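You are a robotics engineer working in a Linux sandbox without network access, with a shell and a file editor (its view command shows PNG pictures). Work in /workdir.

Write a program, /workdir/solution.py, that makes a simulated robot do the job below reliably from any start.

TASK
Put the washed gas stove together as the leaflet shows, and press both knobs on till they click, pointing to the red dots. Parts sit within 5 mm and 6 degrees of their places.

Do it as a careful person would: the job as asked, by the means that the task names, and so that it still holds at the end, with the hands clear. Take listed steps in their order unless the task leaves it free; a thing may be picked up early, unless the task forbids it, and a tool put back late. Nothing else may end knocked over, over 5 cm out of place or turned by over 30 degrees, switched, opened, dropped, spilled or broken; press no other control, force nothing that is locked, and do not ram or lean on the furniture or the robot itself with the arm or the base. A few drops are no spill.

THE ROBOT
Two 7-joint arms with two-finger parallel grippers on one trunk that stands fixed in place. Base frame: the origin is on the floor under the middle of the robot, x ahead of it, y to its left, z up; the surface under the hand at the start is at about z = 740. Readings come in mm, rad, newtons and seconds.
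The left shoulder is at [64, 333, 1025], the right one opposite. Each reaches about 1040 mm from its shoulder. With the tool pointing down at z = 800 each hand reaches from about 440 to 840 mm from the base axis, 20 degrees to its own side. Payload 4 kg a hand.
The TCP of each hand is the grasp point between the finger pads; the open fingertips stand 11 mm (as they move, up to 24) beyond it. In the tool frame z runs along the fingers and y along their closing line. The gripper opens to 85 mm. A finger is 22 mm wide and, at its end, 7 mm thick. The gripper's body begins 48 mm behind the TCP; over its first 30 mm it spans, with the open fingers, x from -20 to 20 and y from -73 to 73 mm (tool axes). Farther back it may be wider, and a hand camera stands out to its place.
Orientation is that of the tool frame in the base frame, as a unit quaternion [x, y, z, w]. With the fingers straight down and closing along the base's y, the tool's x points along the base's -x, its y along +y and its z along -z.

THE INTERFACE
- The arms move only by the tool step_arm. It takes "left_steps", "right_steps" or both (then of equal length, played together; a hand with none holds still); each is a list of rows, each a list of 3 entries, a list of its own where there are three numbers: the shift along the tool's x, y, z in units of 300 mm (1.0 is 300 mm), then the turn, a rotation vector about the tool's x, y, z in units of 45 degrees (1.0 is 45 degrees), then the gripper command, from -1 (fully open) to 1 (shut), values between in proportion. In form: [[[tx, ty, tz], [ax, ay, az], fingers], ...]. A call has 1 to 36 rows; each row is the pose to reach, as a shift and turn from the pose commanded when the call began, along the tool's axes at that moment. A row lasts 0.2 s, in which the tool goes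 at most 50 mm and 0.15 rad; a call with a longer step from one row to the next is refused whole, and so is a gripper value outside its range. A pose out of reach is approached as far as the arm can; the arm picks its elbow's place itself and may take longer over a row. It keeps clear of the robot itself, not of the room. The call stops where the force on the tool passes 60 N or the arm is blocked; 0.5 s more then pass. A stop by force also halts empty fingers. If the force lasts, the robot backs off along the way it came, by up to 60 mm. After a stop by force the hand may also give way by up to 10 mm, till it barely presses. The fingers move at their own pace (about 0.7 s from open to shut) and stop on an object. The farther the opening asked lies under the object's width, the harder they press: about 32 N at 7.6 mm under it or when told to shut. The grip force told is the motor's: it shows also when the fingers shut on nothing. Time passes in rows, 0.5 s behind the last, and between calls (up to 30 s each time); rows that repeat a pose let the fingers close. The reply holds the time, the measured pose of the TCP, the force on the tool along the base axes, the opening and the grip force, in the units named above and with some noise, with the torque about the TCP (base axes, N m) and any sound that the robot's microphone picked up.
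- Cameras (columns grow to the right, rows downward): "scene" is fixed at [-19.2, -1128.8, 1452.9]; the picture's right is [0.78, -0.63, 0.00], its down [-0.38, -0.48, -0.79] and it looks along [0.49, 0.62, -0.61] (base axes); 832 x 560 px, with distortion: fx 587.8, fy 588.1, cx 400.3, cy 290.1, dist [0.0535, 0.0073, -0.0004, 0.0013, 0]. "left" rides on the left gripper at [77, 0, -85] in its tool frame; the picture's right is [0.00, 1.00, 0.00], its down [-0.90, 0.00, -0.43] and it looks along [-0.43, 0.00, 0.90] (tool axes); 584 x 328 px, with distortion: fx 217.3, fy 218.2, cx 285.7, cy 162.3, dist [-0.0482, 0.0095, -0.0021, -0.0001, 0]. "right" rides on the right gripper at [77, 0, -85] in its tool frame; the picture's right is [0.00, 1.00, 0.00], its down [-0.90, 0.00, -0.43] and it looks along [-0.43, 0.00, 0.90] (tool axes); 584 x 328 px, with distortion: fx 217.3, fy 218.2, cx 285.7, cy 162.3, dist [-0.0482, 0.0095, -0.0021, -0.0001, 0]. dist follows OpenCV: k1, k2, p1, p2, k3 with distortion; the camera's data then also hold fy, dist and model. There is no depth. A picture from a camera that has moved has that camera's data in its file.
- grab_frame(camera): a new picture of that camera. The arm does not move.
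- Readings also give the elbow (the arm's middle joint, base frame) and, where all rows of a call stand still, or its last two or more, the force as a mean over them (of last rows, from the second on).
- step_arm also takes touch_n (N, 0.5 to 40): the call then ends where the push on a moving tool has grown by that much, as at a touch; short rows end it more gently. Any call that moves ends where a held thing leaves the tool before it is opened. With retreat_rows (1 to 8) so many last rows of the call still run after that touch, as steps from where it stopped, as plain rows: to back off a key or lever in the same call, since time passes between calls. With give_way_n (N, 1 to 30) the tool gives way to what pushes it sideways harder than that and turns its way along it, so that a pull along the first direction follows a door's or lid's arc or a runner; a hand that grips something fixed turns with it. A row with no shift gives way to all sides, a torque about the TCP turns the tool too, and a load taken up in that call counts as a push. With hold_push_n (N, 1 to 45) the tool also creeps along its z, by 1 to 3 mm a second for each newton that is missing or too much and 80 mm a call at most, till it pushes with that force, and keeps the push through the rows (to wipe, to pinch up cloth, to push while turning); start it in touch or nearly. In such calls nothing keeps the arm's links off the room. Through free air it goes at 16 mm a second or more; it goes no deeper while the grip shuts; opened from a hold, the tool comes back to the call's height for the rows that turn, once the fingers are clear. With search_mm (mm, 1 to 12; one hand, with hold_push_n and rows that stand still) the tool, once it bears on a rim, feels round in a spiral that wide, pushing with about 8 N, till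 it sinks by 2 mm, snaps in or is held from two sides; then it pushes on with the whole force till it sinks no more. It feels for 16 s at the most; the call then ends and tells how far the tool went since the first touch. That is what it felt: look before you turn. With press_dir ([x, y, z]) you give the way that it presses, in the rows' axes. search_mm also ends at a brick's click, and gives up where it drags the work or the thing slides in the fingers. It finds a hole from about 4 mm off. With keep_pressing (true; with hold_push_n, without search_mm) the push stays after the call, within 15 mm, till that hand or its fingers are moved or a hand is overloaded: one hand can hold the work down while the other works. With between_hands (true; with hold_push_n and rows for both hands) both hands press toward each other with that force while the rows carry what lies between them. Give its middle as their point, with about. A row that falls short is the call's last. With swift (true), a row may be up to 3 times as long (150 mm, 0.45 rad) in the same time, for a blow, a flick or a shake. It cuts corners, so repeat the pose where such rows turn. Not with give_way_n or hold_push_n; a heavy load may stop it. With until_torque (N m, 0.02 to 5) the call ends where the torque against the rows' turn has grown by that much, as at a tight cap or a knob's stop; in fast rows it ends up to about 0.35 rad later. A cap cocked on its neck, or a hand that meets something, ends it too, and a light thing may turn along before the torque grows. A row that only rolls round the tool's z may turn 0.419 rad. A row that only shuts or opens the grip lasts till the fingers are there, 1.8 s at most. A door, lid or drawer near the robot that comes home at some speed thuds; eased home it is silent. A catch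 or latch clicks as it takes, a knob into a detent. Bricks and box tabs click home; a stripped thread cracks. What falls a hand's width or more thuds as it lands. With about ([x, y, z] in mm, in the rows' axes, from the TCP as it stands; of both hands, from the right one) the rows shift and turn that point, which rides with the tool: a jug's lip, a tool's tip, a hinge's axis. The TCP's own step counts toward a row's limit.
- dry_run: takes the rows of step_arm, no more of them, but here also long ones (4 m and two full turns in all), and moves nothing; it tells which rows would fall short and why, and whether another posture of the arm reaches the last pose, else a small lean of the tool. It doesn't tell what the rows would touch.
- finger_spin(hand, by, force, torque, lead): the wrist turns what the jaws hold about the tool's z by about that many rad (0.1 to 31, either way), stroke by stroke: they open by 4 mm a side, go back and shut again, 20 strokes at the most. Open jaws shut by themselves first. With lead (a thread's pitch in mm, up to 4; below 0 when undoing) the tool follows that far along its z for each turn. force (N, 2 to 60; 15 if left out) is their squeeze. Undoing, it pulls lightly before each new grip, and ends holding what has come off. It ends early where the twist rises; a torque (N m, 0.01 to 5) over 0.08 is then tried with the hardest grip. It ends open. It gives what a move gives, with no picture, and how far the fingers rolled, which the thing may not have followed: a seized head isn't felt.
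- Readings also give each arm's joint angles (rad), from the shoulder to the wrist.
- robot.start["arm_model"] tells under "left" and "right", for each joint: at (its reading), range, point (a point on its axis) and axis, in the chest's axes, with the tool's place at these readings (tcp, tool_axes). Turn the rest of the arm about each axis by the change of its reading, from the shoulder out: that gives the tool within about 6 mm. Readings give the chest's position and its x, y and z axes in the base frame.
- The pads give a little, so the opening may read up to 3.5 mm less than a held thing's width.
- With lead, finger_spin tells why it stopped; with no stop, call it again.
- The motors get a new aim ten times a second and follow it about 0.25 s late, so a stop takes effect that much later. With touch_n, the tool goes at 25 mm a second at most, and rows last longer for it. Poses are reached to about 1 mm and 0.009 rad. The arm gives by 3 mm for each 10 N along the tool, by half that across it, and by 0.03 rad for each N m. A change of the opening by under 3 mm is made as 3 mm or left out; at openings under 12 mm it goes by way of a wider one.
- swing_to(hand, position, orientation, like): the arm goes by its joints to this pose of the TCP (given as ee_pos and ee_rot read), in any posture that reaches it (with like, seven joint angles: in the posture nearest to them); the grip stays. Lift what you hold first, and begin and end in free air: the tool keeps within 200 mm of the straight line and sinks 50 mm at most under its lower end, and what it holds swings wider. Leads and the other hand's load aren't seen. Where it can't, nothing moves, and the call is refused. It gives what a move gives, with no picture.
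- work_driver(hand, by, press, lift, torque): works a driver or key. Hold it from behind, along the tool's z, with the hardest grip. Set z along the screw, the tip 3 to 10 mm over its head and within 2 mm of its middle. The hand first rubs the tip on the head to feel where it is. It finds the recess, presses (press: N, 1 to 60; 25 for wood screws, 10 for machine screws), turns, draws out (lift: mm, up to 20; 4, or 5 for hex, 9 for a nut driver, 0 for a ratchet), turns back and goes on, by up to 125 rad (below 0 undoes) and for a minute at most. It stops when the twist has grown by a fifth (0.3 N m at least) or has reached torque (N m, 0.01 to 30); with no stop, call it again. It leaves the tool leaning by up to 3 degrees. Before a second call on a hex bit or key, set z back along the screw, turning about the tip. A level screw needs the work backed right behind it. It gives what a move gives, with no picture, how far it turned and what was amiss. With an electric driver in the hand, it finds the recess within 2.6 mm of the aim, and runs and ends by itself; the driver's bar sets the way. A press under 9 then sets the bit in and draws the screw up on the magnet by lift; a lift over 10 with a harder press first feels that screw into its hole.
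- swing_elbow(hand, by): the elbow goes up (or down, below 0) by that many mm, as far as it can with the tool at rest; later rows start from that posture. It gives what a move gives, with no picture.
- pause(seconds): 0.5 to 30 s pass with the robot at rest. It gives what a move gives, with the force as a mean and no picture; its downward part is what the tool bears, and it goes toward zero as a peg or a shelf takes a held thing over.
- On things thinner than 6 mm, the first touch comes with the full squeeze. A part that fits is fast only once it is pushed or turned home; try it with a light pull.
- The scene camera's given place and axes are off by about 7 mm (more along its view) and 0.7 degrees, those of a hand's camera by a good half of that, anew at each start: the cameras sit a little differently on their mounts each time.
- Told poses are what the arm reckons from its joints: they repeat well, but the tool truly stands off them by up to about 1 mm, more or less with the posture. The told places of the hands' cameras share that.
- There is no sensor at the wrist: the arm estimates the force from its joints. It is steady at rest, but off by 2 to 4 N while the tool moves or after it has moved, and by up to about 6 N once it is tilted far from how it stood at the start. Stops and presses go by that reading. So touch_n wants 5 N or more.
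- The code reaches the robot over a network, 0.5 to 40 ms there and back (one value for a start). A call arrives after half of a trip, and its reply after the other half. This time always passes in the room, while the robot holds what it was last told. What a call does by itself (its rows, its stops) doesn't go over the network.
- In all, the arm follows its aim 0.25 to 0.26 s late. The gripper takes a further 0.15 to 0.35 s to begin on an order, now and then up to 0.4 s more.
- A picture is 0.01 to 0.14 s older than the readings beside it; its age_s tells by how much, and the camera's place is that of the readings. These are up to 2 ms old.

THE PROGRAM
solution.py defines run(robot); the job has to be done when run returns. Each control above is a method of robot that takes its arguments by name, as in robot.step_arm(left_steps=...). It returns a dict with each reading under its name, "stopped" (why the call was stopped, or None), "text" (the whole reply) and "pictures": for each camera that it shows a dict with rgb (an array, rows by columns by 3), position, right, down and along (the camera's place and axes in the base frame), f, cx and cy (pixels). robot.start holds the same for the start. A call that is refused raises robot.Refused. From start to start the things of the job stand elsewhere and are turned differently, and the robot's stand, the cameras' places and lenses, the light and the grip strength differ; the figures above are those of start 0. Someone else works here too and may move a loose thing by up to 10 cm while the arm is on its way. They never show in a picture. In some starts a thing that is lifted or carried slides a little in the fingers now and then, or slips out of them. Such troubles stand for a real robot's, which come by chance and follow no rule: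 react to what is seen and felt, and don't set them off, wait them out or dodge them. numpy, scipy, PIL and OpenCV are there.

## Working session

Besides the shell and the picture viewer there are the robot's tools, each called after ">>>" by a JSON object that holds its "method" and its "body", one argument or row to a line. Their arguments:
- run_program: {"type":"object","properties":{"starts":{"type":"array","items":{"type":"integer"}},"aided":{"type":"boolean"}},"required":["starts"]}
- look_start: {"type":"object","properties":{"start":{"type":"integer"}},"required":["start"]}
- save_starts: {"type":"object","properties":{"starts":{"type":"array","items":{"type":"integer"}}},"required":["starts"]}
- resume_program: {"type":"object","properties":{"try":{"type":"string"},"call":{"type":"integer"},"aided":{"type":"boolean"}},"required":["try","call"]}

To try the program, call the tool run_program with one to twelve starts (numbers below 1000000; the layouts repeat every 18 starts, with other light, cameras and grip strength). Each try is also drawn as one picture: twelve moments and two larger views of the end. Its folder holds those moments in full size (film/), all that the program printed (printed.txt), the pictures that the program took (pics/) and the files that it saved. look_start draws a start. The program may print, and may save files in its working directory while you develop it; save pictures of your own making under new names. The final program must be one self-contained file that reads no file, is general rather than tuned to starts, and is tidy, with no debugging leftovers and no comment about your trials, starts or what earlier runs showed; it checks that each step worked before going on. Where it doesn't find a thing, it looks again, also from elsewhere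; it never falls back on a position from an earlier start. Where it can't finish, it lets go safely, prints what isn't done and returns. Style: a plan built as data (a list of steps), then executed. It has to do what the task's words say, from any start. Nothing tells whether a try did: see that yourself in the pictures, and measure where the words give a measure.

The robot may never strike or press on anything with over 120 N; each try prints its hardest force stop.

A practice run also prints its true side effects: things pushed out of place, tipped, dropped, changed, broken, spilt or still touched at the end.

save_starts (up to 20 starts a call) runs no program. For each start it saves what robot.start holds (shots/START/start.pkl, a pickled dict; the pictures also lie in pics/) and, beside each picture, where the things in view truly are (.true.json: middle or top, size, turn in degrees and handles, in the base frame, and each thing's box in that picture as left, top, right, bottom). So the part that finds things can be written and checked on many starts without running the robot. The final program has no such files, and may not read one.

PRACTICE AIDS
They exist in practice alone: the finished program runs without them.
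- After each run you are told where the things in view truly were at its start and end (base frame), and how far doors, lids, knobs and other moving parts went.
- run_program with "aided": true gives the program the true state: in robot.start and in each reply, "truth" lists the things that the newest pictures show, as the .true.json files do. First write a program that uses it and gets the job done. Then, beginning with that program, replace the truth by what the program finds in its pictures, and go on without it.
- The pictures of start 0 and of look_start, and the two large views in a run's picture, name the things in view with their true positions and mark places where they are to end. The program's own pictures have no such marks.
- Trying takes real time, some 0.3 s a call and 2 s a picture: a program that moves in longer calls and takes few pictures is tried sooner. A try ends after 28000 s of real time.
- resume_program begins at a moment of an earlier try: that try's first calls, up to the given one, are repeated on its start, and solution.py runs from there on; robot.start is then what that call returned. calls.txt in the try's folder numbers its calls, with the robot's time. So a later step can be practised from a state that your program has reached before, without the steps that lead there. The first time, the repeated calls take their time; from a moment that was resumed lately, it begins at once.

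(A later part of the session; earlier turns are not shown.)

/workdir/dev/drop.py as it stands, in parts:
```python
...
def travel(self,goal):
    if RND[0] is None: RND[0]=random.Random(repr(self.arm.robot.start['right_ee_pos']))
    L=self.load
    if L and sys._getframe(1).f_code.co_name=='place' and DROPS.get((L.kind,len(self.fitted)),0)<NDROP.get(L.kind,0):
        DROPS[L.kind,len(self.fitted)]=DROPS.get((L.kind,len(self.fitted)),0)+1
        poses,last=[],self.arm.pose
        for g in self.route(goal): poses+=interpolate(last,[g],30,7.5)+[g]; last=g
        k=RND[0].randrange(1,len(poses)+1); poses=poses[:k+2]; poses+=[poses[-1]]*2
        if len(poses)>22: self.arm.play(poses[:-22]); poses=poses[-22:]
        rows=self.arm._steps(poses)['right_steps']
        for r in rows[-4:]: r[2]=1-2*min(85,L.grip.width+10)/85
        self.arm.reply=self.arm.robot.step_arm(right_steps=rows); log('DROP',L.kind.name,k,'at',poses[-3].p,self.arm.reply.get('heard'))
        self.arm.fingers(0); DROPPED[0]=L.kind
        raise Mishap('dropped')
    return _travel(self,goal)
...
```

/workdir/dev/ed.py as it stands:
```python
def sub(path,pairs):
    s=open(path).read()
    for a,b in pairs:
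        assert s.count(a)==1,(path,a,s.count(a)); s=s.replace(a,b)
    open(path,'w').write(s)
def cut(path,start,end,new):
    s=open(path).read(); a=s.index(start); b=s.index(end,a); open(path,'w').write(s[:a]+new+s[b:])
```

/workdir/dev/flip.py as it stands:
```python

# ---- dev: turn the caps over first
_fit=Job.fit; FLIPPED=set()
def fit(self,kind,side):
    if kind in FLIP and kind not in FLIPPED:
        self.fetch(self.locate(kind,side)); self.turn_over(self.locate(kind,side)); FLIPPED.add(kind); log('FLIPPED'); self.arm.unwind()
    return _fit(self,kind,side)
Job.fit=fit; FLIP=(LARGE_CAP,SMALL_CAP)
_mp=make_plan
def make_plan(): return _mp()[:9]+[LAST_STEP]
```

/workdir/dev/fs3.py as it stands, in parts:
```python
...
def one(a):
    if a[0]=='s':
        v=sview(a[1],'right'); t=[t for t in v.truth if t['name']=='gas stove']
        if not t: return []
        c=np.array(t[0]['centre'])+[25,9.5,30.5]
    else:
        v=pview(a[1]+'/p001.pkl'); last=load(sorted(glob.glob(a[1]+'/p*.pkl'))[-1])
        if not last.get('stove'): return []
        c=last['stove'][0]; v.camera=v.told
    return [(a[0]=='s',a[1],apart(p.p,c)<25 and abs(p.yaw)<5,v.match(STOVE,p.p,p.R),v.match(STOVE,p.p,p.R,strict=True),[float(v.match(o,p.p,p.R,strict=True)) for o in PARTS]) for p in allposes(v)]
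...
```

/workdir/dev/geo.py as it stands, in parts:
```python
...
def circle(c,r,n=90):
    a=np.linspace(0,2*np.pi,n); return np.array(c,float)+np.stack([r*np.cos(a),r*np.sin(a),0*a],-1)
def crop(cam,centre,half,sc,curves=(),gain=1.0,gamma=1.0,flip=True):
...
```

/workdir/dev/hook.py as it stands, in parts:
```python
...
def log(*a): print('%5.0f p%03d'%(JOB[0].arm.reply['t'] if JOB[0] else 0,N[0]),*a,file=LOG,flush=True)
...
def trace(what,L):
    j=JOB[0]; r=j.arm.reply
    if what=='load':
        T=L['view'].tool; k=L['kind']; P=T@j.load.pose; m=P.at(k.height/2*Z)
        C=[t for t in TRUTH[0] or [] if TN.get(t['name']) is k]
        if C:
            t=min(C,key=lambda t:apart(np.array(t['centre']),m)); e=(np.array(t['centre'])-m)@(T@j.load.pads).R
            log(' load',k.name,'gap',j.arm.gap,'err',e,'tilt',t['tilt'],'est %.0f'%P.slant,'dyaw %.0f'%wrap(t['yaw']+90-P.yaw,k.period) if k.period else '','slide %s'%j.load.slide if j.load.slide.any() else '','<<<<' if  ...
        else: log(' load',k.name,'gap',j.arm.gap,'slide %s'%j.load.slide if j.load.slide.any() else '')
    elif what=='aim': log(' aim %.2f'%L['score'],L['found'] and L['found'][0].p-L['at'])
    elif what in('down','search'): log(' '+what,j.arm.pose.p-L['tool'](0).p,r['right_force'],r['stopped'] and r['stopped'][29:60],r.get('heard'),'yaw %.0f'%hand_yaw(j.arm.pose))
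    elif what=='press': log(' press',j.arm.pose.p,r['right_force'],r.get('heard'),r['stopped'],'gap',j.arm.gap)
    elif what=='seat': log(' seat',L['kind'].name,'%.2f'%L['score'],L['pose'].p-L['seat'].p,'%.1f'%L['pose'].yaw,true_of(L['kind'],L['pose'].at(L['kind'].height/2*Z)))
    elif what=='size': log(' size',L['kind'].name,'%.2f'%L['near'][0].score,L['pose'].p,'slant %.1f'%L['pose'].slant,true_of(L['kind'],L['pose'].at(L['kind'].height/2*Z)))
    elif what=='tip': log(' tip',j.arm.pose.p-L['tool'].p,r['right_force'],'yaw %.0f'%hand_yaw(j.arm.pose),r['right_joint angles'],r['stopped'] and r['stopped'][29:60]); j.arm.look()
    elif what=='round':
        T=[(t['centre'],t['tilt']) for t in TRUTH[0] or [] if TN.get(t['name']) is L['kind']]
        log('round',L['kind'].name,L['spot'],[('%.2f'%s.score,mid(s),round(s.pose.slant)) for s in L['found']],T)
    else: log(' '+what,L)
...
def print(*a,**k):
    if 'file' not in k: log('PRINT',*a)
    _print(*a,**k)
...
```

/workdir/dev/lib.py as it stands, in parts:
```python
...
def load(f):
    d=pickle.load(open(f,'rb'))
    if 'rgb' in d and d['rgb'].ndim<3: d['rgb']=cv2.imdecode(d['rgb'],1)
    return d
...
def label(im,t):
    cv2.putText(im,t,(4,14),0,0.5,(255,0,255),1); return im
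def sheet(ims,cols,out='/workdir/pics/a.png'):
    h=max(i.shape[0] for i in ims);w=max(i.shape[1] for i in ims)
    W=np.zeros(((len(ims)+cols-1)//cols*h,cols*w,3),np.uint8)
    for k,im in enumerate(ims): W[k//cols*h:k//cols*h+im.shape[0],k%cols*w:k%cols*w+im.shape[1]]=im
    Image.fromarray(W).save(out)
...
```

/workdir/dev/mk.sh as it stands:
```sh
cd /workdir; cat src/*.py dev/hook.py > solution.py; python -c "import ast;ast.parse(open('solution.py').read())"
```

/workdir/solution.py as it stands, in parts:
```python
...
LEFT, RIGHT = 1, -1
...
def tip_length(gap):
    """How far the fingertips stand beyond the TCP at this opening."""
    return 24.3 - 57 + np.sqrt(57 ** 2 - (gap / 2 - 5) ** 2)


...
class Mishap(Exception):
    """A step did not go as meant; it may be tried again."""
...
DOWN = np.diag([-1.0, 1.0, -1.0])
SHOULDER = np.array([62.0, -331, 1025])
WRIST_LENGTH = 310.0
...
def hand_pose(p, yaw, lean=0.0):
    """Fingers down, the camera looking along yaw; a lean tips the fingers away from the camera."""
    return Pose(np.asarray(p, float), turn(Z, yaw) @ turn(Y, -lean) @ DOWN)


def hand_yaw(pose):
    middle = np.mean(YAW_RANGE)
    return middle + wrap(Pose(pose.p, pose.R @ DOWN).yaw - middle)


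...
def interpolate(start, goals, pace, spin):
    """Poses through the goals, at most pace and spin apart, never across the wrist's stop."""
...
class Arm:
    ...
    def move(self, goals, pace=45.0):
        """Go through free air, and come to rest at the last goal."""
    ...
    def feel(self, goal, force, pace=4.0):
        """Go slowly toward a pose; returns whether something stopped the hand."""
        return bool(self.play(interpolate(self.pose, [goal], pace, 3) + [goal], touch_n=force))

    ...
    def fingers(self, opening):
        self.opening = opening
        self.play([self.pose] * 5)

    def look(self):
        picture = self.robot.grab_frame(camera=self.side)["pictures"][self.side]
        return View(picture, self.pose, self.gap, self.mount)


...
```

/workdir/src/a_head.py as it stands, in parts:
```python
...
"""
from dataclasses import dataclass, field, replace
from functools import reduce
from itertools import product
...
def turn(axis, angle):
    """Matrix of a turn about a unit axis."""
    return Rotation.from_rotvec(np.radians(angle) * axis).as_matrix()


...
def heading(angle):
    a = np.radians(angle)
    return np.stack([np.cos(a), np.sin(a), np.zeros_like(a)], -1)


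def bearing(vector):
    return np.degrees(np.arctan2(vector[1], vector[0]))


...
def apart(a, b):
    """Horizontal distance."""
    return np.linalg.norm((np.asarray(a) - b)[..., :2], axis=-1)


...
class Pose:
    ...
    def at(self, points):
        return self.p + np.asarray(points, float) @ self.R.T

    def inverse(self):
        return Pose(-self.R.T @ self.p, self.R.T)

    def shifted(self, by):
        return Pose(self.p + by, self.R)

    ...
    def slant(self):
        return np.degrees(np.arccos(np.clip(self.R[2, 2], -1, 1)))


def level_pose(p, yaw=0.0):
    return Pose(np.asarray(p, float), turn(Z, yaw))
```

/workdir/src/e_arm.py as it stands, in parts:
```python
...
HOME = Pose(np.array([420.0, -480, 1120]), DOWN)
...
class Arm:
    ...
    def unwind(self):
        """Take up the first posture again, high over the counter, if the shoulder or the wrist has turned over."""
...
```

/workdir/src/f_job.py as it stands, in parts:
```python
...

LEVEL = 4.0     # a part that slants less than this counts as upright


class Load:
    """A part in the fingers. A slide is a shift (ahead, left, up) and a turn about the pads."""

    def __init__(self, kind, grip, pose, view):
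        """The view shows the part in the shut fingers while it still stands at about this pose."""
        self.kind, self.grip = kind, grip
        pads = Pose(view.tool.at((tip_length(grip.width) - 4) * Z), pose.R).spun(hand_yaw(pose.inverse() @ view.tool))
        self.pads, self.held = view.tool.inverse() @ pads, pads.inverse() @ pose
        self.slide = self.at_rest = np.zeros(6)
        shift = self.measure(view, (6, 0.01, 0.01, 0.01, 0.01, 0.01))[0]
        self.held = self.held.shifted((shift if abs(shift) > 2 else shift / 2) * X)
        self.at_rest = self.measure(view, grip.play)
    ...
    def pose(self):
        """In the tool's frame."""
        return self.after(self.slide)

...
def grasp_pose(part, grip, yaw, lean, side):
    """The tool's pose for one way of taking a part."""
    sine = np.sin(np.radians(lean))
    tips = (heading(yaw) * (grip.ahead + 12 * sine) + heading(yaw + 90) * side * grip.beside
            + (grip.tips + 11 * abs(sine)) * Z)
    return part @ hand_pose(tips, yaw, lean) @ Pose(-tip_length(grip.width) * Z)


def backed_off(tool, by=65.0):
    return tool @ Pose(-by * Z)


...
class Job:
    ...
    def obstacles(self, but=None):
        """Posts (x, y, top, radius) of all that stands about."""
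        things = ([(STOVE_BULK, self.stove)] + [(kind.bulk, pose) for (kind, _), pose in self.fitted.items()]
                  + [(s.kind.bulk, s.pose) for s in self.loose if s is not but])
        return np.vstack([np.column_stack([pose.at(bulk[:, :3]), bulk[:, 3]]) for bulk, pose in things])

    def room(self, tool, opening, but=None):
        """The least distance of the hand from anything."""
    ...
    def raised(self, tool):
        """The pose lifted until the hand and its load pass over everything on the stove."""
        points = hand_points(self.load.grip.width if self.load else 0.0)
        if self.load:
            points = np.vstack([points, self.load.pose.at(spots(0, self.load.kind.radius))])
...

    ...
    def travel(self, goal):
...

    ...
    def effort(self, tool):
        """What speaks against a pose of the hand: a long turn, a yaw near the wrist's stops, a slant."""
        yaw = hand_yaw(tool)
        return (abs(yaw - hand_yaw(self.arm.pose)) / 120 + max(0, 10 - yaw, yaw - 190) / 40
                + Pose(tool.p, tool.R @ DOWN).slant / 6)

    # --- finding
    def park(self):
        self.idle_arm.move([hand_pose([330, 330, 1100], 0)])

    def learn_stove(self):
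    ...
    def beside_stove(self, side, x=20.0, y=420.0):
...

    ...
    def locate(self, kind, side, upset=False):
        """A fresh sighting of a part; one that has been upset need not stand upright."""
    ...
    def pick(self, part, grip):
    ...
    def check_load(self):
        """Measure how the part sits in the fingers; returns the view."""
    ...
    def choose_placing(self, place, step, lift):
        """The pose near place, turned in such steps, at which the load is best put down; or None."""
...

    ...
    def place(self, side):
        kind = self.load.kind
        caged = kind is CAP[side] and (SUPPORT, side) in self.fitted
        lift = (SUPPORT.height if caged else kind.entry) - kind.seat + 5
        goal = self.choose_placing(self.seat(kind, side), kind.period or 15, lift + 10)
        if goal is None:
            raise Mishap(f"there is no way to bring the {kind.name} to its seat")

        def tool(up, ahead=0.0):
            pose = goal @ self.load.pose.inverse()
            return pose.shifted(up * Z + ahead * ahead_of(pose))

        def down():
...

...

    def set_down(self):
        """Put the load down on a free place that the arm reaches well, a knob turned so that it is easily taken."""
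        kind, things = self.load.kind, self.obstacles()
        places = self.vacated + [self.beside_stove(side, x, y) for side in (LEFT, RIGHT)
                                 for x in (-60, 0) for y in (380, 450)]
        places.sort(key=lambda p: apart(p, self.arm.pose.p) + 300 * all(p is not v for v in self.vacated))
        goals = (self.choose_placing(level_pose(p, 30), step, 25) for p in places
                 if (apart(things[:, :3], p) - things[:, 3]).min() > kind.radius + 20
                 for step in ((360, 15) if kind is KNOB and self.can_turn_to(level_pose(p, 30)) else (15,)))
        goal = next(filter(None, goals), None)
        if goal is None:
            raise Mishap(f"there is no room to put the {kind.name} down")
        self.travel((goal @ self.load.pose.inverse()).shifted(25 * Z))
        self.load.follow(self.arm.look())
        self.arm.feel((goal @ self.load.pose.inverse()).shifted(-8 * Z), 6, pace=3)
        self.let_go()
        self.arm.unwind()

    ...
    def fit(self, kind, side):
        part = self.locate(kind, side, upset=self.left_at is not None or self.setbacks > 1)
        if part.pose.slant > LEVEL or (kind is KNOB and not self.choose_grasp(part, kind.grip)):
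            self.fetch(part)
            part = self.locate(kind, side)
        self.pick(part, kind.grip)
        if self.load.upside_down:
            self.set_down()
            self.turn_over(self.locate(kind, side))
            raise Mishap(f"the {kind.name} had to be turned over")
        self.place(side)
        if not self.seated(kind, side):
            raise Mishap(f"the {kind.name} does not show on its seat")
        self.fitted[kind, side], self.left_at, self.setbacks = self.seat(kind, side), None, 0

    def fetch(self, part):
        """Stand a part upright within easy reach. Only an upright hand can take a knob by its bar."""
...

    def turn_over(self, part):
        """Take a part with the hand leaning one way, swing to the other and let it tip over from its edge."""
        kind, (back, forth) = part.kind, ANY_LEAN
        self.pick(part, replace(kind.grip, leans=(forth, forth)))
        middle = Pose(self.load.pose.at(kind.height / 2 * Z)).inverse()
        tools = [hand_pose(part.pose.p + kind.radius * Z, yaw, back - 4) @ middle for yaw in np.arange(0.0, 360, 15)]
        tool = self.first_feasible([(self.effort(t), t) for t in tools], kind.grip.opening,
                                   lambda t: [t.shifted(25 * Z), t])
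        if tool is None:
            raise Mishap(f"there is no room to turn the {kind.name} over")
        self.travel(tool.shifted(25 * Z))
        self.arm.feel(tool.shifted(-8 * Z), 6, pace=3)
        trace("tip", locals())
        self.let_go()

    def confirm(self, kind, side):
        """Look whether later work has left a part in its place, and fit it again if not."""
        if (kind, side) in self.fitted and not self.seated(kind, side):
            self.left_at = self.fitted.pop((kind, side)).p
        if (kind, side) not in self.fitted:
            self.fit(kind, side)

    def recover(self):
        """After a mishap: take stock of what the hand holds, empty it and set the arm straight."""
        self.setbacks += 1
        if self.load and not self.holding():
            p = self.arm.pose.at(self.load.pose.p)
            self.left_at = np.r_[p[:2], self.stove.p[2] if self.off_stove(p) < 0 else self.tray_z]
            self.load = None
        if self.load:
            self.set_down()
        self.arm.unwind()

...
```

View /workdir/pics/a.png

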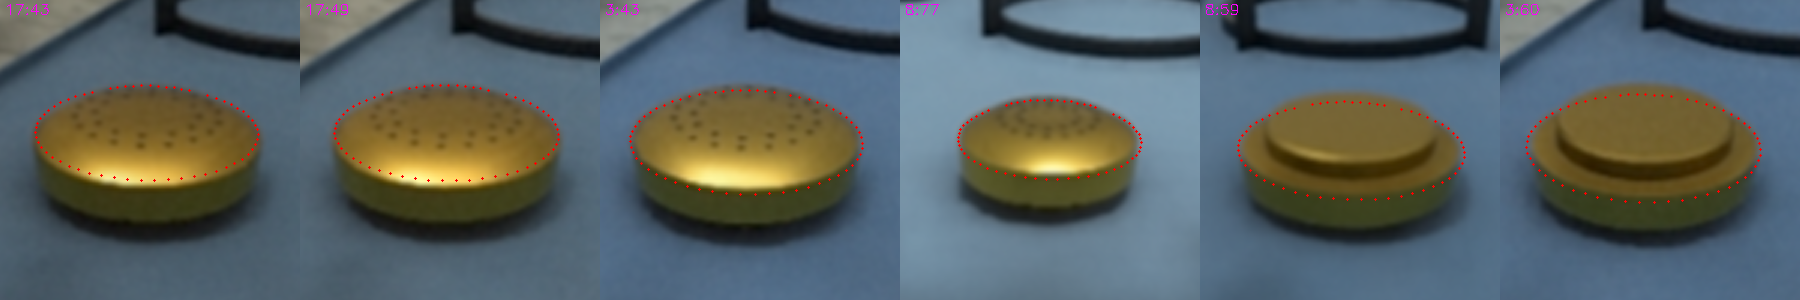

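```bash
cd /workdir && python - <<'E'
exec(open('dev/ed.py').read())
sub('src/a_head.py',[('from dataclasses import dataclass, field, replace\n','from dataclasses import dataclass, field\n')])
cut('src/f_job.py','    def turn_over(self, part):','    def confirm(self','''    def turn_over(self):
        """Pass the load to the left hand, which takes it from the other side and puts it down."""
        kind, grip, other = self.load.kind, self.load.kind.grip, self.idle_arm
        rests = [grasp_pose(level_pose(p), grip, -20, 0, 1) for p in self.free_places(kind, (LEFT,))]
        rest = next((tool for tool in rests if self.room(tool, grip.opening) > 2), None)
        if rest is None:
            raise Mishap(f"there is no room to put the {kind.name} down")
        self.travel(GIVING)
        self.check_load()
        middle = (self.arm.pose @ self.load.pose).at(kind.height / 2 * Z)
        tool = backed_off(Pose(middle, TAKING), grip.tips + tip_length(grip.width) - kind.height / 2)
        other.opening = grip.opening
        other.move([backed_off(tool, 120), backed_off(tool, 45)])
        other.feel(tool, 9)
        other.fingers(0)
        trace("hand", locals())
        if abs(other.gap - grip.width) >= 3:
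            other.fingers(grip.opening)
            other.move([backed_off(tool, 120)], 15)
            raise Mishap(f"the left hand missed the {kind.name}")
        self.load, self.left_at = None, np.r_[rest.p[:2], self.tray_z]
        self.arm.fingers(grip.opening)
        self.arm.move([backed_off(GIVING), HOME])
        other.move([self.raised(rest), rest.shifted(25 * Z)], 30)
        other.feel(rest.shifted(-8 * Z), 6, pace=3)
        trace("hand", locals())
        other.fingers(grip.opening)

''')
sub('src/f_job.py',[('''            self.set_down()
            self.turn_over(self.locate(kind, side))
''','''            self.turn_over()
'''),
('''        self.idle_arm.move([hand_pose([330, 330, 1100], 0)])
''','''        pose = self.idle_arm.pose
        if np.linalg.norm(pose.p - PARKED.p) > 10:
            self.idle_arm.move([pose.shifted(max(0.0, GIVING.p[2] - pose.p[2]) * Z), PARKED])
'''),
('''        self.setbacks += 1
''','''        self.setbacks += 1
        self.park()
'''),
('''LEVEL = 4.0     # a part that slants less than this counts as upright
''','''LEVEL = 4.0     # a part that slants less than this counts as upright
PARKED = hand_pose([330, 330, 1100], 0)         # the left hand
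GIVING = hand_pose([400, -20, 990], 90, 90)     # the right hand, as it passes a part to the left one
TAKING = turn(X, -90) @ DOWN                    # the left hand's axes then
'''),
('''        kind, things = self.load.kind, self.obstacles()
        places = self.vacated + [self.beside_stove(side, x, y) for side in (LEFT, RIGHT)
                                 for x in (-60, 0) for y in (380, 450)]
        places.sort(key=lambda p: apart(p, self.arm.pose.p) + 300 * all(p is not v for v in self.vacated))
        goals = (self.choose_placing(level_pose(p, 30), step, 25) for p in places
                 if (apart(things[:, :3], p) - things[:, 3]).min() > kind.radius + 20
''','''        kind = self.load.kind
        goals = (self.choose_placing(level_pose(p, 30), step, 25) for p in self.free_places(kind, (LEFT, RIGHT))
'''),
('''    def set_down(self):
''','''    def free_places(self, kind, sides):
        """Places with room for a part on these sides of the stove, the best first."""
        things = self.obstacles()
        places = ([p for p in self.vacated if np.sign(self.stove.inverse().at(p)[1]) in sides]
                  + [self.beside_stove(side, x, y) for side in sides for x in (-60, 0) for y in (380, 450)])
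        places.sort(key=lambda p: apart(p, self.arm.pose.p) + 300 * all(p is not v for v in self.vacated))
        return [p for p in places if (apart(things[:, :3], p) - things[:, 3]).min() > kind.radius + 20]

    def set_down(self):
'''),
('''        """What speaks against a pose of the hand: a long turn, a yaw near the wrist's stops, a slant."""
        yaw = hand_yaw(tool)
        return (abs(yaw - hand_yaw(self.arm.pose)) / 120 + max(0, 10 - yaw, yaw - 190) / 40
                + Pose(tool.p, tool.R @ DOWN).slant / 6)
''','''        """What speaks against a pose of the hand: a long turn, a slant, a wrist near its stops or stretched out."""
        yaw = hand_yaw(tool)
        outward = tool.R[:, 2] @ heading(bearing(tool.at(-WRIST_LENGTH * Z) - SHOULDER))
        return (abs(yaw - hand_yaw(self.arm.pose)) / 120 + Pose(tool.p, tool.R @ DOWN).slant / 6
                + max(0, 10 - yaw, yaw - 190) / 40 + 10 * max(0, abs(outward) - 0.3))
''')])
cut('dev/hook.py',"    elif what=='tip':","    elif what=='round':","    elif what=='hand': o=j.idle_arm; log(' hand',o.pose.p-L['tool'].p,o.pose.p-L['rest'].p,o.gap,o.reply['left_force'],o.reply['left_joint angles'],o.reply['right_joint angles'],o.reply['right_force']); j.arm.look()\n")
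sub('dev/flip.py',[("self.fetch(self.locate(kind,side)); self.turn_over(self.locate(kind,side)); FLIPPED.add(kind); log('FLIPPED'); self.arm.unwind()","self.pick(self.locate(kind,side),kind.grip); self.turn_over(); FLIPPED.add(kind); log('FLIPPED'); self.park()")])
E
python - <<'E'
exec(open('/workdir/dev/lib.py').read())
print(GIVING.R,TAKING)
E
sh dev/mk.sh && cat dev/flip.py >> solution.py
```

```text
[[-0. -1.  0.]
 [-0.  0.  1.]
 [-1.  0. -0.]] [[-1.  0.  0.]
 [ 0.  0. -1.]
 [ 0. -1. -0.]]
```

>>> {"method": "run_program", "body": {
  "starts": [3],
  "aided": true
}}

```text
start 3: the program ran to its end; ended at 415 s after 233 calls; force stops 0; side effects: none; picture: runs/038_start3/film.png
truly, at the start (base frame, mm): gas stove middle [400.0, -351.0, 784.0], turned -90.0 degrees; drip tray middle [327.0, -698.0, 750.0], turned -49.0 degrees; large burner head middle [411.0, -850.0, 757.0], turned -49.0 degrees; large brass burner cap middle [302.0, -832.0, 754.0], turned -49.0 degrees; pan support middle [510.0, -727.0, 770.0], turned -49.0 degrees; drip tray middle [351.0, 6.0, 750.0], turned -43.0 degrees; small burner head middle [441.0, 154.0, 757.0], turned -43.0 degrees; small brass burner cap middle [331.0, 141.0, 754.0], turned -43.0 degrees; pan support middle [535.0, 27.0, 770.0], turned -43.0 degrees; stove knob middle [515.0, -863.0, 756.0], turned -69.0 degrees; stove knob middle [546.0, 163.0, 756.0], turned -113.0 degrees; blue tray middle [422.0, -765.0, 745.0], turned -94.0 degrees; light blue tray middle [449.0, 70.0, 745.0], turned -88.0 degrees; leaflet middle [698.0, -349.0, 873.0], turned -89.0 degrees
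truly, at the end (base frame, mm): gas stove middle [400.0, -350.0, 784.0], turned -90.0 degrees; drip tray middle [426.0, -465.0, 821.0], turned -47.0 degrees; large burner head middle [424.0, -216.0, 830.0], turned -49.0 degrees; large brass burner cap middle [351.0, 6.0, 754.0], turned -109.0 degrees; pan support middle [510.0, -727.0, 770.0], turned -49.0 degrees; drip tray middle [424.0, -216.0, 821.0], turned -43.0 degrees; small burner head middle [425.0, -466.0, 830.0], turned -43.0 degrees; small brass burner cap middle [331.0, 141.0, 754.0], turned -43.0 degrees; pan support middle [535.0, 27.0, 770.0], turned -43.0 degrees; stove knob middle [515.0, -863.0, 756.0], turned -69.0 degrees; stove knob middle [546.0, 163.0, 756.0], turned -113.0 degrees; blue glass cloth middle [331.0, 327.0, 760.0], its own corners [[372.0, 265.0, 753.0], [301.0, 303.0, 741.0], [293.0, 368.0, 741.0], [387.0, 340.0, 757.0]], 21% lying open; red dishcloth middle [479.0, 338.0, 757.0], its own corners [[489.0, 346.0, 741.0], [453.0, 308.0, 741.0], [463.0, 406.0, 755.0], [538.0, 378.0, 741.0]], 21% lying open; leaflet middle [698.0, -349.0, 873.0], turned -89.0 degrees; blue tray middle [422.0, -765.0, 745.0], turned -94.0 degrees; light blue tray middle [449.0, 70.0, 745.0], turned -88.0 degrees
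fit the large burner cap on the left: the arm was stopped: stopped in row 7 (left hand): the arm was blocked (upper arm on something outside); the commanded pose is now the measured one
fit the large burner cap on the left: the arm was stopped: stopped in row 4 (left hand): the arm was blocked (upper arm on something outside); the commanded pose is now the measured one
fit the large burner cap on the left: the arm was stopped: stopped in row 5 (left hand): the arm was blocked (upper arm on something outside); the commanded pose is now the measured one
fit the large burner cap on the left: the arm was stopped: stopped in row 4 (left hand): the arm was blocked (upper arm on something outside); the commanded pose is now the measured one
fit the large burner cap on the left: the arm was stopped: stopped in row 4 (left hand): the arm was blocked (upper arm on something outside); the commanded pose is now the measured one
fit the large burner cap on the left: the arm was stopped: stopped in row 4 (left hand): the arm was blocked (upper arm on something outside); the commanded pose is now the measured one
Not done: fit the large burner cap on the left; fit the small burner cap on the right
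```

```bash
cd /workdir && cp dev/solution_v2.py solution.py; sed -n '/large burner cap (arr/,$p' runs/038_start3/log.txt | sed 's/burner //g; s/array//g' | cut -c1-230 | head -16; ls runs/038_start3/film; python - <<'E'
import pickle,numpy as np
s=pickle.load(open('shots/100/start.pkl','rb')); print(s['arm_model']['left']); 
d=pickle.load(open('runs/038_start3/p045.pkl','rb'))['state']; print({k:v for k,v in d.items() if k.startswith('left')})
E
```

```text
  191 p038 grasp large cap (([ 302.4, -831.3,  765.8]), 15, 0)
  195 p039  size large cap 0.92 [ 303.1 -831.   742.5] slant 3.6 true-est [-0.4 -0.9  1.5] tilt 0
  202 p040  holes 0.468
  213 p041  load large cap gap 58.4 err [ 0.  -0.2  0.2] tilt 89 est 89  slide [0.5 0.2 0.1 0.  0.3 0. ] 
  213 p041   heard/stop None stopped in row 7 (left hand): the arm was blocked (upper arm on something outside); the commanded pose is now the measured one [ 358.9  250.1 1053.5]
  213 p041 PRINT fit the large cap on the left: the arm was stopped: stopped in row 7 (left hand): the arm was blocked (upper arm on something outside); the commanded pose is now the measured one
  233 p043 over [350.6   6.1 743.6] ['large cap 0.99 [351.   6. 743.]', 'knob 0.85 [545. 163. 743.]', 'small cap 0.74 [330. 137. 743.]', 'pan support 0.62 [535.  27. 744.]']
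  233 p043 grasp large cap (([351. ,   5.9, 765.8]), 45, 0)
  236 p044  size large cap 0.92 [351.2   6.2 742.9] slant 1.9 true-est [-0.   0.   1.1] tilt 0
  243 p045  holes 0.571
  252 p046  load large cap gap 58.9 err [-1.   0.   0.6] tilt 90 est 90   
  252 p046   heard/stop None stopped in row 4 (left hand): the arm was blocked (upper arm on something outside); the commanded pose is now the measured one [ 344.   292.5 1078.3]
  252 p046 PRINT fit the large cap on the left: the arm was stopped: stopped in row 4 (left hand): the arm was blocked (upper arm on something outside); the commanded pose is now the measured one
  270 p048 over [350.5   5.8 743.7] ['large cap 0.99 [350.   6. 743.]', 'knob 0.82 [545. 164. 743.]', 'pan support 0.59 [535.  28. 744.]']
  270 p048 grasp large cap (([350.4,   5.8, 765.8]), 45, 0)
  274 p049  size large cap 0.92 [350.5   6.2 743.2] slant 1.9 true-est [0.6 0.1 0.8] tilt 0
00_0s.png
01_26s.png
02_49s.png
03_73s.png
04_101s.png
05_122s.png
06_155s.png
07_182s.png
08_229s.png
09_290s.png
10_344s.png
11_415s.png
{'at': [0.75363, 0.40684, -0.11659, 1.40883, 0.048, 1.32854, 2.26806], 'range': [[-3.05433, 3.05433], [-2.19911, 2.19911], [-3.05433, 3.05433], [0.03491, 2.53073], [-3.05433, 3.05433], [-2.04204, 2.04204], [-3.05433, 3.05433]], 'point': [[60.0, 330.0, -128.4], [63.7, 333.9, 0.0], [128.8, 281.6, 193.2], [184.6, 220.5, 386.7], [310.0, 61.4, 337.0], [376.0, -17.5, 311.6], [375.9, -17.5, 144.1]], 'axis': [[0.0, 0.0, -1.0], [0.6843, 0.7292, 0.0], [0.2886, -0.2708, 0.9184], [0.7575, 0.6512, -0.046], [0.6245, -0.7433, -0.2398], [0.7657, 0.6432, 0.0005], [0.0004, 0.0004, -1.0]], 'slides': [False, False, False, False, False, False, False], 'tcp': [376.0, -17.5, 2.1], 'tool_axes': [[-1.0, -0.0013, -0.0004], [-0.0013, 1.0, 0.0003], [0.0004, 0.0004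, -1.0]]}
{'left_ee_pos': [330.0, 330.8, 1100.8], 'left_ee_rot': [-0.001, 1.0, -0.001, 0.003], 'left_force': [0.0, 0.1, -0.8], 'left_mean force': [0.09, 0.09, -0.9], 'left_torque': [0.0, -0.08, -0.07], 'left_finger_gap': 79.2, 'left_grasp_force': 0.1, 'left_joint angles': [1.471, -0.386, 1.031, 1.805, 0.328, 1.538, 2.658], 'left_elbow': [52.8, 483.0, 1417.2]}
```

View /workdir/runs/038_start3/film.png

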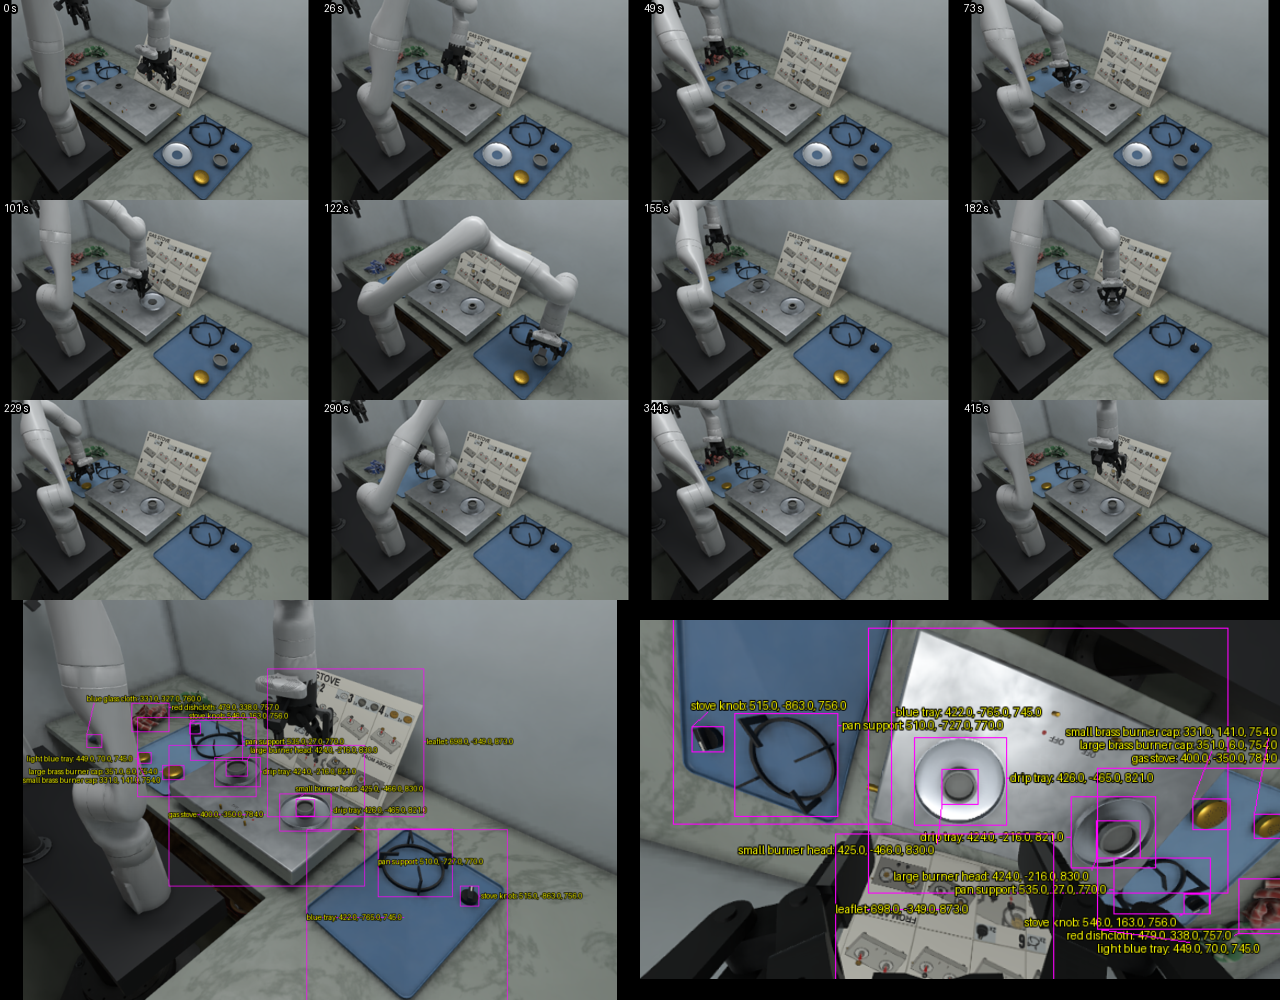

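```bash
cd /workdir && python - <<'E'
import pickle,glob,numpy as np
print([ (d.split('start')[1],int(pickle.load(open(d+'/p001.pkl','rb'))['state']['left_elbow'][1])) for d in sorted(glob.glob('runs/029_*')+glob.glob('runs/030_*'))])
L=[pickle.load(open(f,'rb')) for f in sorted(glob.glob('shots/1[0-7]?/start.pkl'))]
for k in ('left_ee_pos','left_elbow','left_joint angles','right_ee_pos','right_joint angles'):
    A=np.array([s[k] for s in L]); print(k,A.min(0).round(2),A.max(0).round(2))
exec(open('dev/ed.py').read())
cut('src/f_job.py','PARKED = hand_pose','\n\n\nclass Load','''LEFT_YAW = -45.0                                        # at which the left wrist is well off its stops
PARKED = hand_pose([330, 320, 1100], LEFT_YAW)          # the left hand, out of the way
GIVING = Pose(np.array([400.0, -160, 990]), turn(X, 90)) @ hand_pose([0, 0, 0], LEFT_YAW + 180)
TAKING = turn(X, -90) @ PARKED.R                        # the hands face each other, their fingers crossed''')
sub('src/f_job.py',[('grip, -20, 0, 1)','grip, LEFT_YAW, 0, 1)'),
('''        other.move([backed_off(tool, 120), backed_off(tool, 45)])
''','''        other.move([Pose(backed_off(tool, 180).p + 50 * Z, PARKED.R), backed_off(tool, 110), backed_off(tool, 45)])
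'''),('other.move([backed_off(tool, 120)], 15)','other.move([backed_off(tool, 110)], 15)')])
sub('dev/hook.py',[("o.reply['left_joint angles'],","o.reply['left_joint angles'],o.reply['left_elbow'],")])
E
sh dev/mk.sh && cat dev/flip.py >> solution.py
```

```text
[('102', 363), ('117', 363), ('118', 363), ('126', 363), ('128', 363), ('158', 363), ('161', 362), ('165', 361), ('167', 362), ('45', 361), ('200', 363), ('201', 363), ('202', 362), ('203', 362), ('204', 361), ('205', 372), ('206', 363), ('207', 362), ('208', 363), ('209', 361), ('210', 363), ('211', 363)]
left_ee_pos [ 369.3  -88.9 1001.7] [ 543.6   10.4 1132.4]
left_elbow [ 160.  113. 1301.] [ 321.   251.1 1420. ]
left_joint angles [ 0.48  0.35 -0.46  0.44 -0.23  1.25  2.14] [0.99 0.86 0.38 1.48 0.22 1.87 2.55]
right_ee_pos [ 163.3 -781.8 1023.1] [ 514.2 -404.6 1132.3]
right_joint angles [-1.64  0.04 -0.41  1.23 -0.39  1.26 -2.74] [ 0.92  0.56  1.56  1.82  0.03  1.62 -1.69]
```

>>> {"method": "run_program", "body": {
  "starts": [8],
  "aided": true
}}

```text
start 8: the program ran to its end; ended at 14 s after 6 calls; force stops 0; side effects: none; picture: runs/039_start8/film.png
truly, at the start (base frame, mm): gas stove middle [400.0, -401.0, 784.0], turned -90.0 degrees; drip tray middle [288.0, -794.0, 750.0], turned -28.0 degrees; large burner head middle [421.0, -904.0, 757.0], turned -28.0 degrees; large brass burner cap middle [313.0, -927.0, 754.0], turned -28.0 degrees; pan support middle [469.0, -754.0, 770.0], turned -28.0 degrees; drip tray middle [403.0, -27.0, 750.0], turned -48.0 degrees; small burner head middle [506.0, 113.0, 757.0], turned -48.0 degrees; small brass burner cap middle [396.0, 109.0, 754.0], turned -48.0 degrees; pan support middle [589.0, -22.0, 770.0], turned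 -48.0 degrees; stove knob middle [523.0, -878.0, 756.0], turned -48.0 degrees; stove knob middle [611.0, 112.0, 756.0], turned -118.0 degrees; light blue tray middle [506.0, 27.0, 745.0], turned -93.0 degrees; leaflet middle [678.0, -397.0, 873.0], turned -91.0 degrees
truly, at the end (base frame, mm): gas stove middle [400.0, -401.0, 784.0], turned -90.0 degrees; drip tray middle [288.0, -794.0, 750.0], turned -28.0 degrees; large burner head middle [421.0, -904.0, 757.0], turned -28.0 degrees; large brass burner cap middle [313.0, -927.0, 754.0], turned -28.0 degrees; pan support middle [469.0, -754.0, 770.0], turned -28.0 degrees; drip tray middle [403.0, -27.0, 750.0], turned -48.0 degrees; small burner head middle [506.0, 113.0, 757.0], turned -48.0 degrees; small brass burner cap middle [396.0, 109.0, 754.0], turned -48.0 degrees; pan support middle [589.0, -22.0, 770.0], turned -48.0 degrees; stove knob middle [523.0, -878.0, 756.0], turned -48.0 degrees; stove knob middle [611.0, 112.0, 756.0], turned -118.0 degrees; blue glass cloth middle [331.0, 277.0, 760.0], its own corners [[372.0, 215.0, 753.0], [301.0, 253.0, 741.0], [293.0, 318.0, 741.0], [387.0, 290.0, 757.0]], 21% lying open; red dishcloth middle [479.0, 288.0, 757.0], its own corners [[489.0, 296.0, 741.0], [453.0, 258.0, 741.0], [463.0, 356.0, 755.0], [538.0, 328.0, 741.0]], 21% lying open; leaflet middle [678.0, -397.0, 873.0], turned -91.0 degrees
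take the left hand out of the way: the arm was stopped: stopped in row 13 (left hand): the arm was blocked (upper arm on something outside); the commanded pose is now the measured one
take the left hand out of the way: the arm was stopped: stopped in row 4 (left hand): the arm was blocked (upper arm on something outside); the commanded pose is now the measured one
take the left hand out of the way: the arm was stopped: stopped in row 4 (left hand): the arm was blocked (upper arm on something outside); the commanded pose is now the measured one
take the left hand out of the way: the arm was stopped: stopped in row 4 (left hand): the arm was blocked (upper arm on something outside); the commanded pose is now the measured one
take the left hand out of the way: the arm was stopped: stopped in row 4 (left hand): the arm was blocked (upper arm on something outside); the commanded pose is now the measured one
take the left hand out of the way: the arm was stopped: stopped in row 4 (left hand): the arm was blocked (upper arm on something outside); the commanded pose is now the measured one
Not done: take the left hand out of the way; find the stove; look over the washed parts; fit the drip tray on the left; fit the drip tray on the right; fit the large burner head on the left; fit the small burner head on the right; fit the large burner cap on the left; fit the small burner cap on the right
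```

```bash
cd /workdir && cp dev/solution_v2.py solution.py; cat runs/039_start8/log.txt | cut -c1-220 | head -5; python - <<'E'
from PIL import Image
import glob
fs=[sorted(glob.glob('runs/039_start8/film/*'))[-1]]
print(fs, sorted(glob.glob('runs/039_start8/pics/*')))
im=Image.open('runs/039_start8/film.png'); print(im.size); im.crop((0,600,1280,1000)).save('pics/a.png')
E
sed -n 1,200p runs/039_start8/calls.txt
```

```text
    0 p000   heard/stop None stopped in row 13 (left hand): the arm was blocked (upper arm on something outside); the commanded pose is now the measured one [ 344.8  258.6 1104.7]
    0 p000 PRINT take the left hand out of the way: the arm was stopped: stopped in row 13 (left hand): the arm was blocked (upper arm on something outside); the commanded pose is now the measured one
    0 p000   heard/stop None stopped in row 4 (left hand): the arm was blocked (upper arm on something outside); the commanded pose is now the measured one [ 341.6  253.8 1104.9]
    0 p000 PRINT take the left hand out of the way: the arm was stopped: stopped in row 4 (left hand): the arm was blocked (upper arm on something outside); the commanded pose is now the measured one
    0 p000   heard/stop None stopped in row 4 (left hand): the arm was blocked (upper arm on something outside); the commanded pose is now the measured one [ 340.   263.6 1105.6]
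['runs/039_start8/film/11_14s.png'] ['runs/039_start8/pics/000_left.json', 'runs/039_start8/pics/000_left.png', 'runs/039_start8/pics/000_right.json', 'runs/039_start8/pics/000_right.png', 'runs/039_start8/pics/000_scene.json', 'runs/039_start8/pics/000_scene.png']
(1280, 1000)
1 5.5 s step_arm
2 7.6 s step_arm
3 9.7 s step_arm
4 10.9 s step_arm
5 13.0 s step_arm
6 14.3 s step_arm
```

View /workdir/pics/a.png

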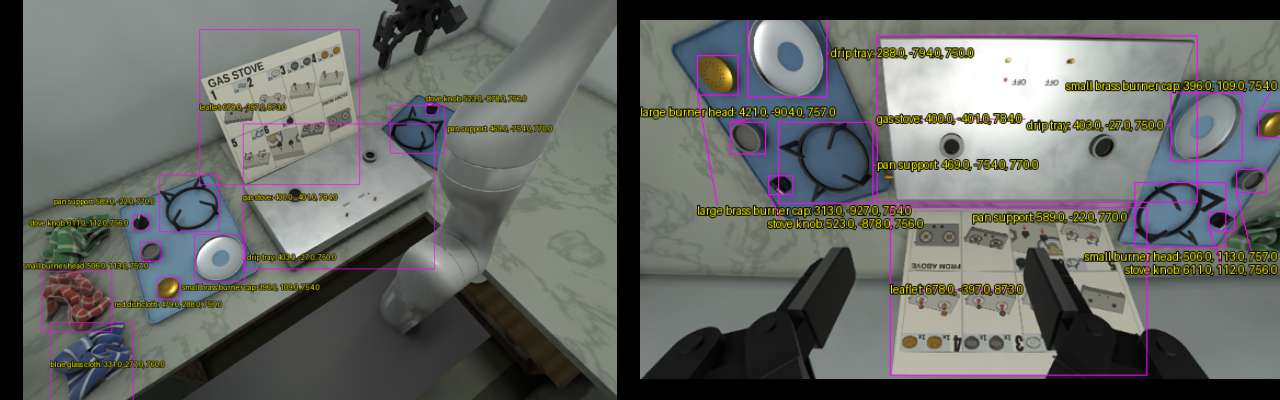

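```bash
cd /workdir && python - <<'E'
exec(open('dev/lib.py').read())
ims=[]; seen=set()
for i in range(100,179):
    try: s=load(f'shots/{i}/start.pkl')
    except: continue
    c=s['pictures']['scene']; T=json.load(open(f'shots/{i}/pics/000_scene.true.json'))['things']
    st=[t for t in T if t['name']=='gas stove']
    if not st: continue
    y=round(st[0]['centre'][1],-1)
    if c['position'][1]>-600 or y in seen: continue
    seen.add(y); im=np.ascontiguousarray(c['rgb']).copy(); R=np.array([c['right'],c['down'],c['along']])
    K=np.array([[c['f'],0,c['cx']],[0,c['fy'],c['cy']],[0,0,1]])
    for yy,col in ((400,(255,0,0)),(500,(0,255,0)),(600,(0,0,255)),(700,(255,255,0))):
        P=(np.array([[x,yy,740] for x in range(100,900,50)],float)-c['position'])@R.T
        for q in cv2.projectPoints(P,np.zeros(3),np.zeros(3),K,np.array(c['dist'],float))[0][:,0]: cv2.circle(im,(int(q[0]),int(q[1])),1,col,-1)
    ims.append(label(cv2.resize(im[:300,:420],None,fx=1.5,fy=1.5),'%d y=%d'%(i,y))); print(i,y,c['position'])
sheet(ims[:4],2)
E
```

```text
100 -400.0 [   -4.6 -1002.7  1632.4]
102 -350.0 [   38.3 -1105.   1501.3]
117 -450.0 [   44.6 -1219.8  1518.3]
```

View /workdir/pics/a.png

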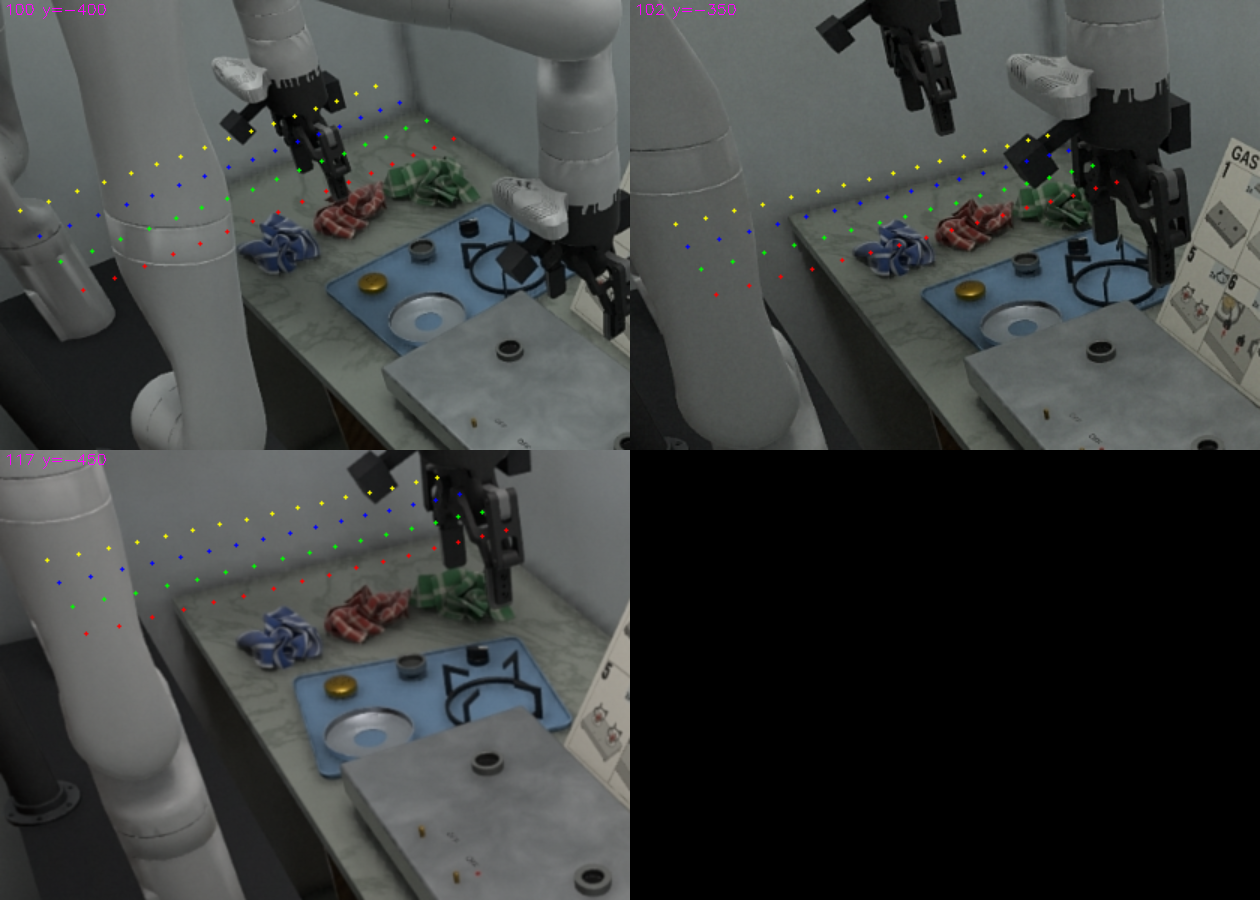

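```bash
cd /workdir && sed -i 's/^LEFT_YAW = -45.0 /LEFT_YAW = 45.0  /; s/hand_pose(\[0, 0, 0\], LEFT_YAW + 180)/hand_pose([0, 0, 0], LEFT_YAW)/' src/f_job.py && sh dev/mk.sh && cat >> solution.py <<'E'

def run(robot):
    job=Job(robot); JOB[0]=job; o=job.idle_arm; arm=job.arm
    def go(a,goal,what):
        poses=interpolate(a.pose,[goal],45,7.5); Ys=[]
        for k in range(0,len(poses),3):
            a.move([poses[min(k+2,len(poses)-1)]]); Ys.append(int(a.reply[a.side+'_elbow'][1]))
        log(what,Ys,a.reply[a.side+'_elbow'],a.reply[a.side+'_joint angles'])
    go(o,PARKED,'park45')
    go(arm,hand_pose([400,-450,1000],20),'r'); go(arm,GIVING,'give')
    tool=Pose(GIVING.p+30*Y,TAKING)
    go(o,Pose(backed_off(tool,180).p+50*Z,PARKED.R),'a'); go(o,backed_off(tool,110),'b'); go(o,backed_off(tool,45),'c')
    go(arm,backed_off(GIVING),'back'); go(arm,HOME,'home')
    go(o,hand_pose([380,-30,900],45),'over'); go(o,hand_pose([380,-30,830],45),'down'); go(o,hand_pose([380,-30,990],45),'up'); go(o,PARKED,'park45')
E
```

```text
(no output)
```

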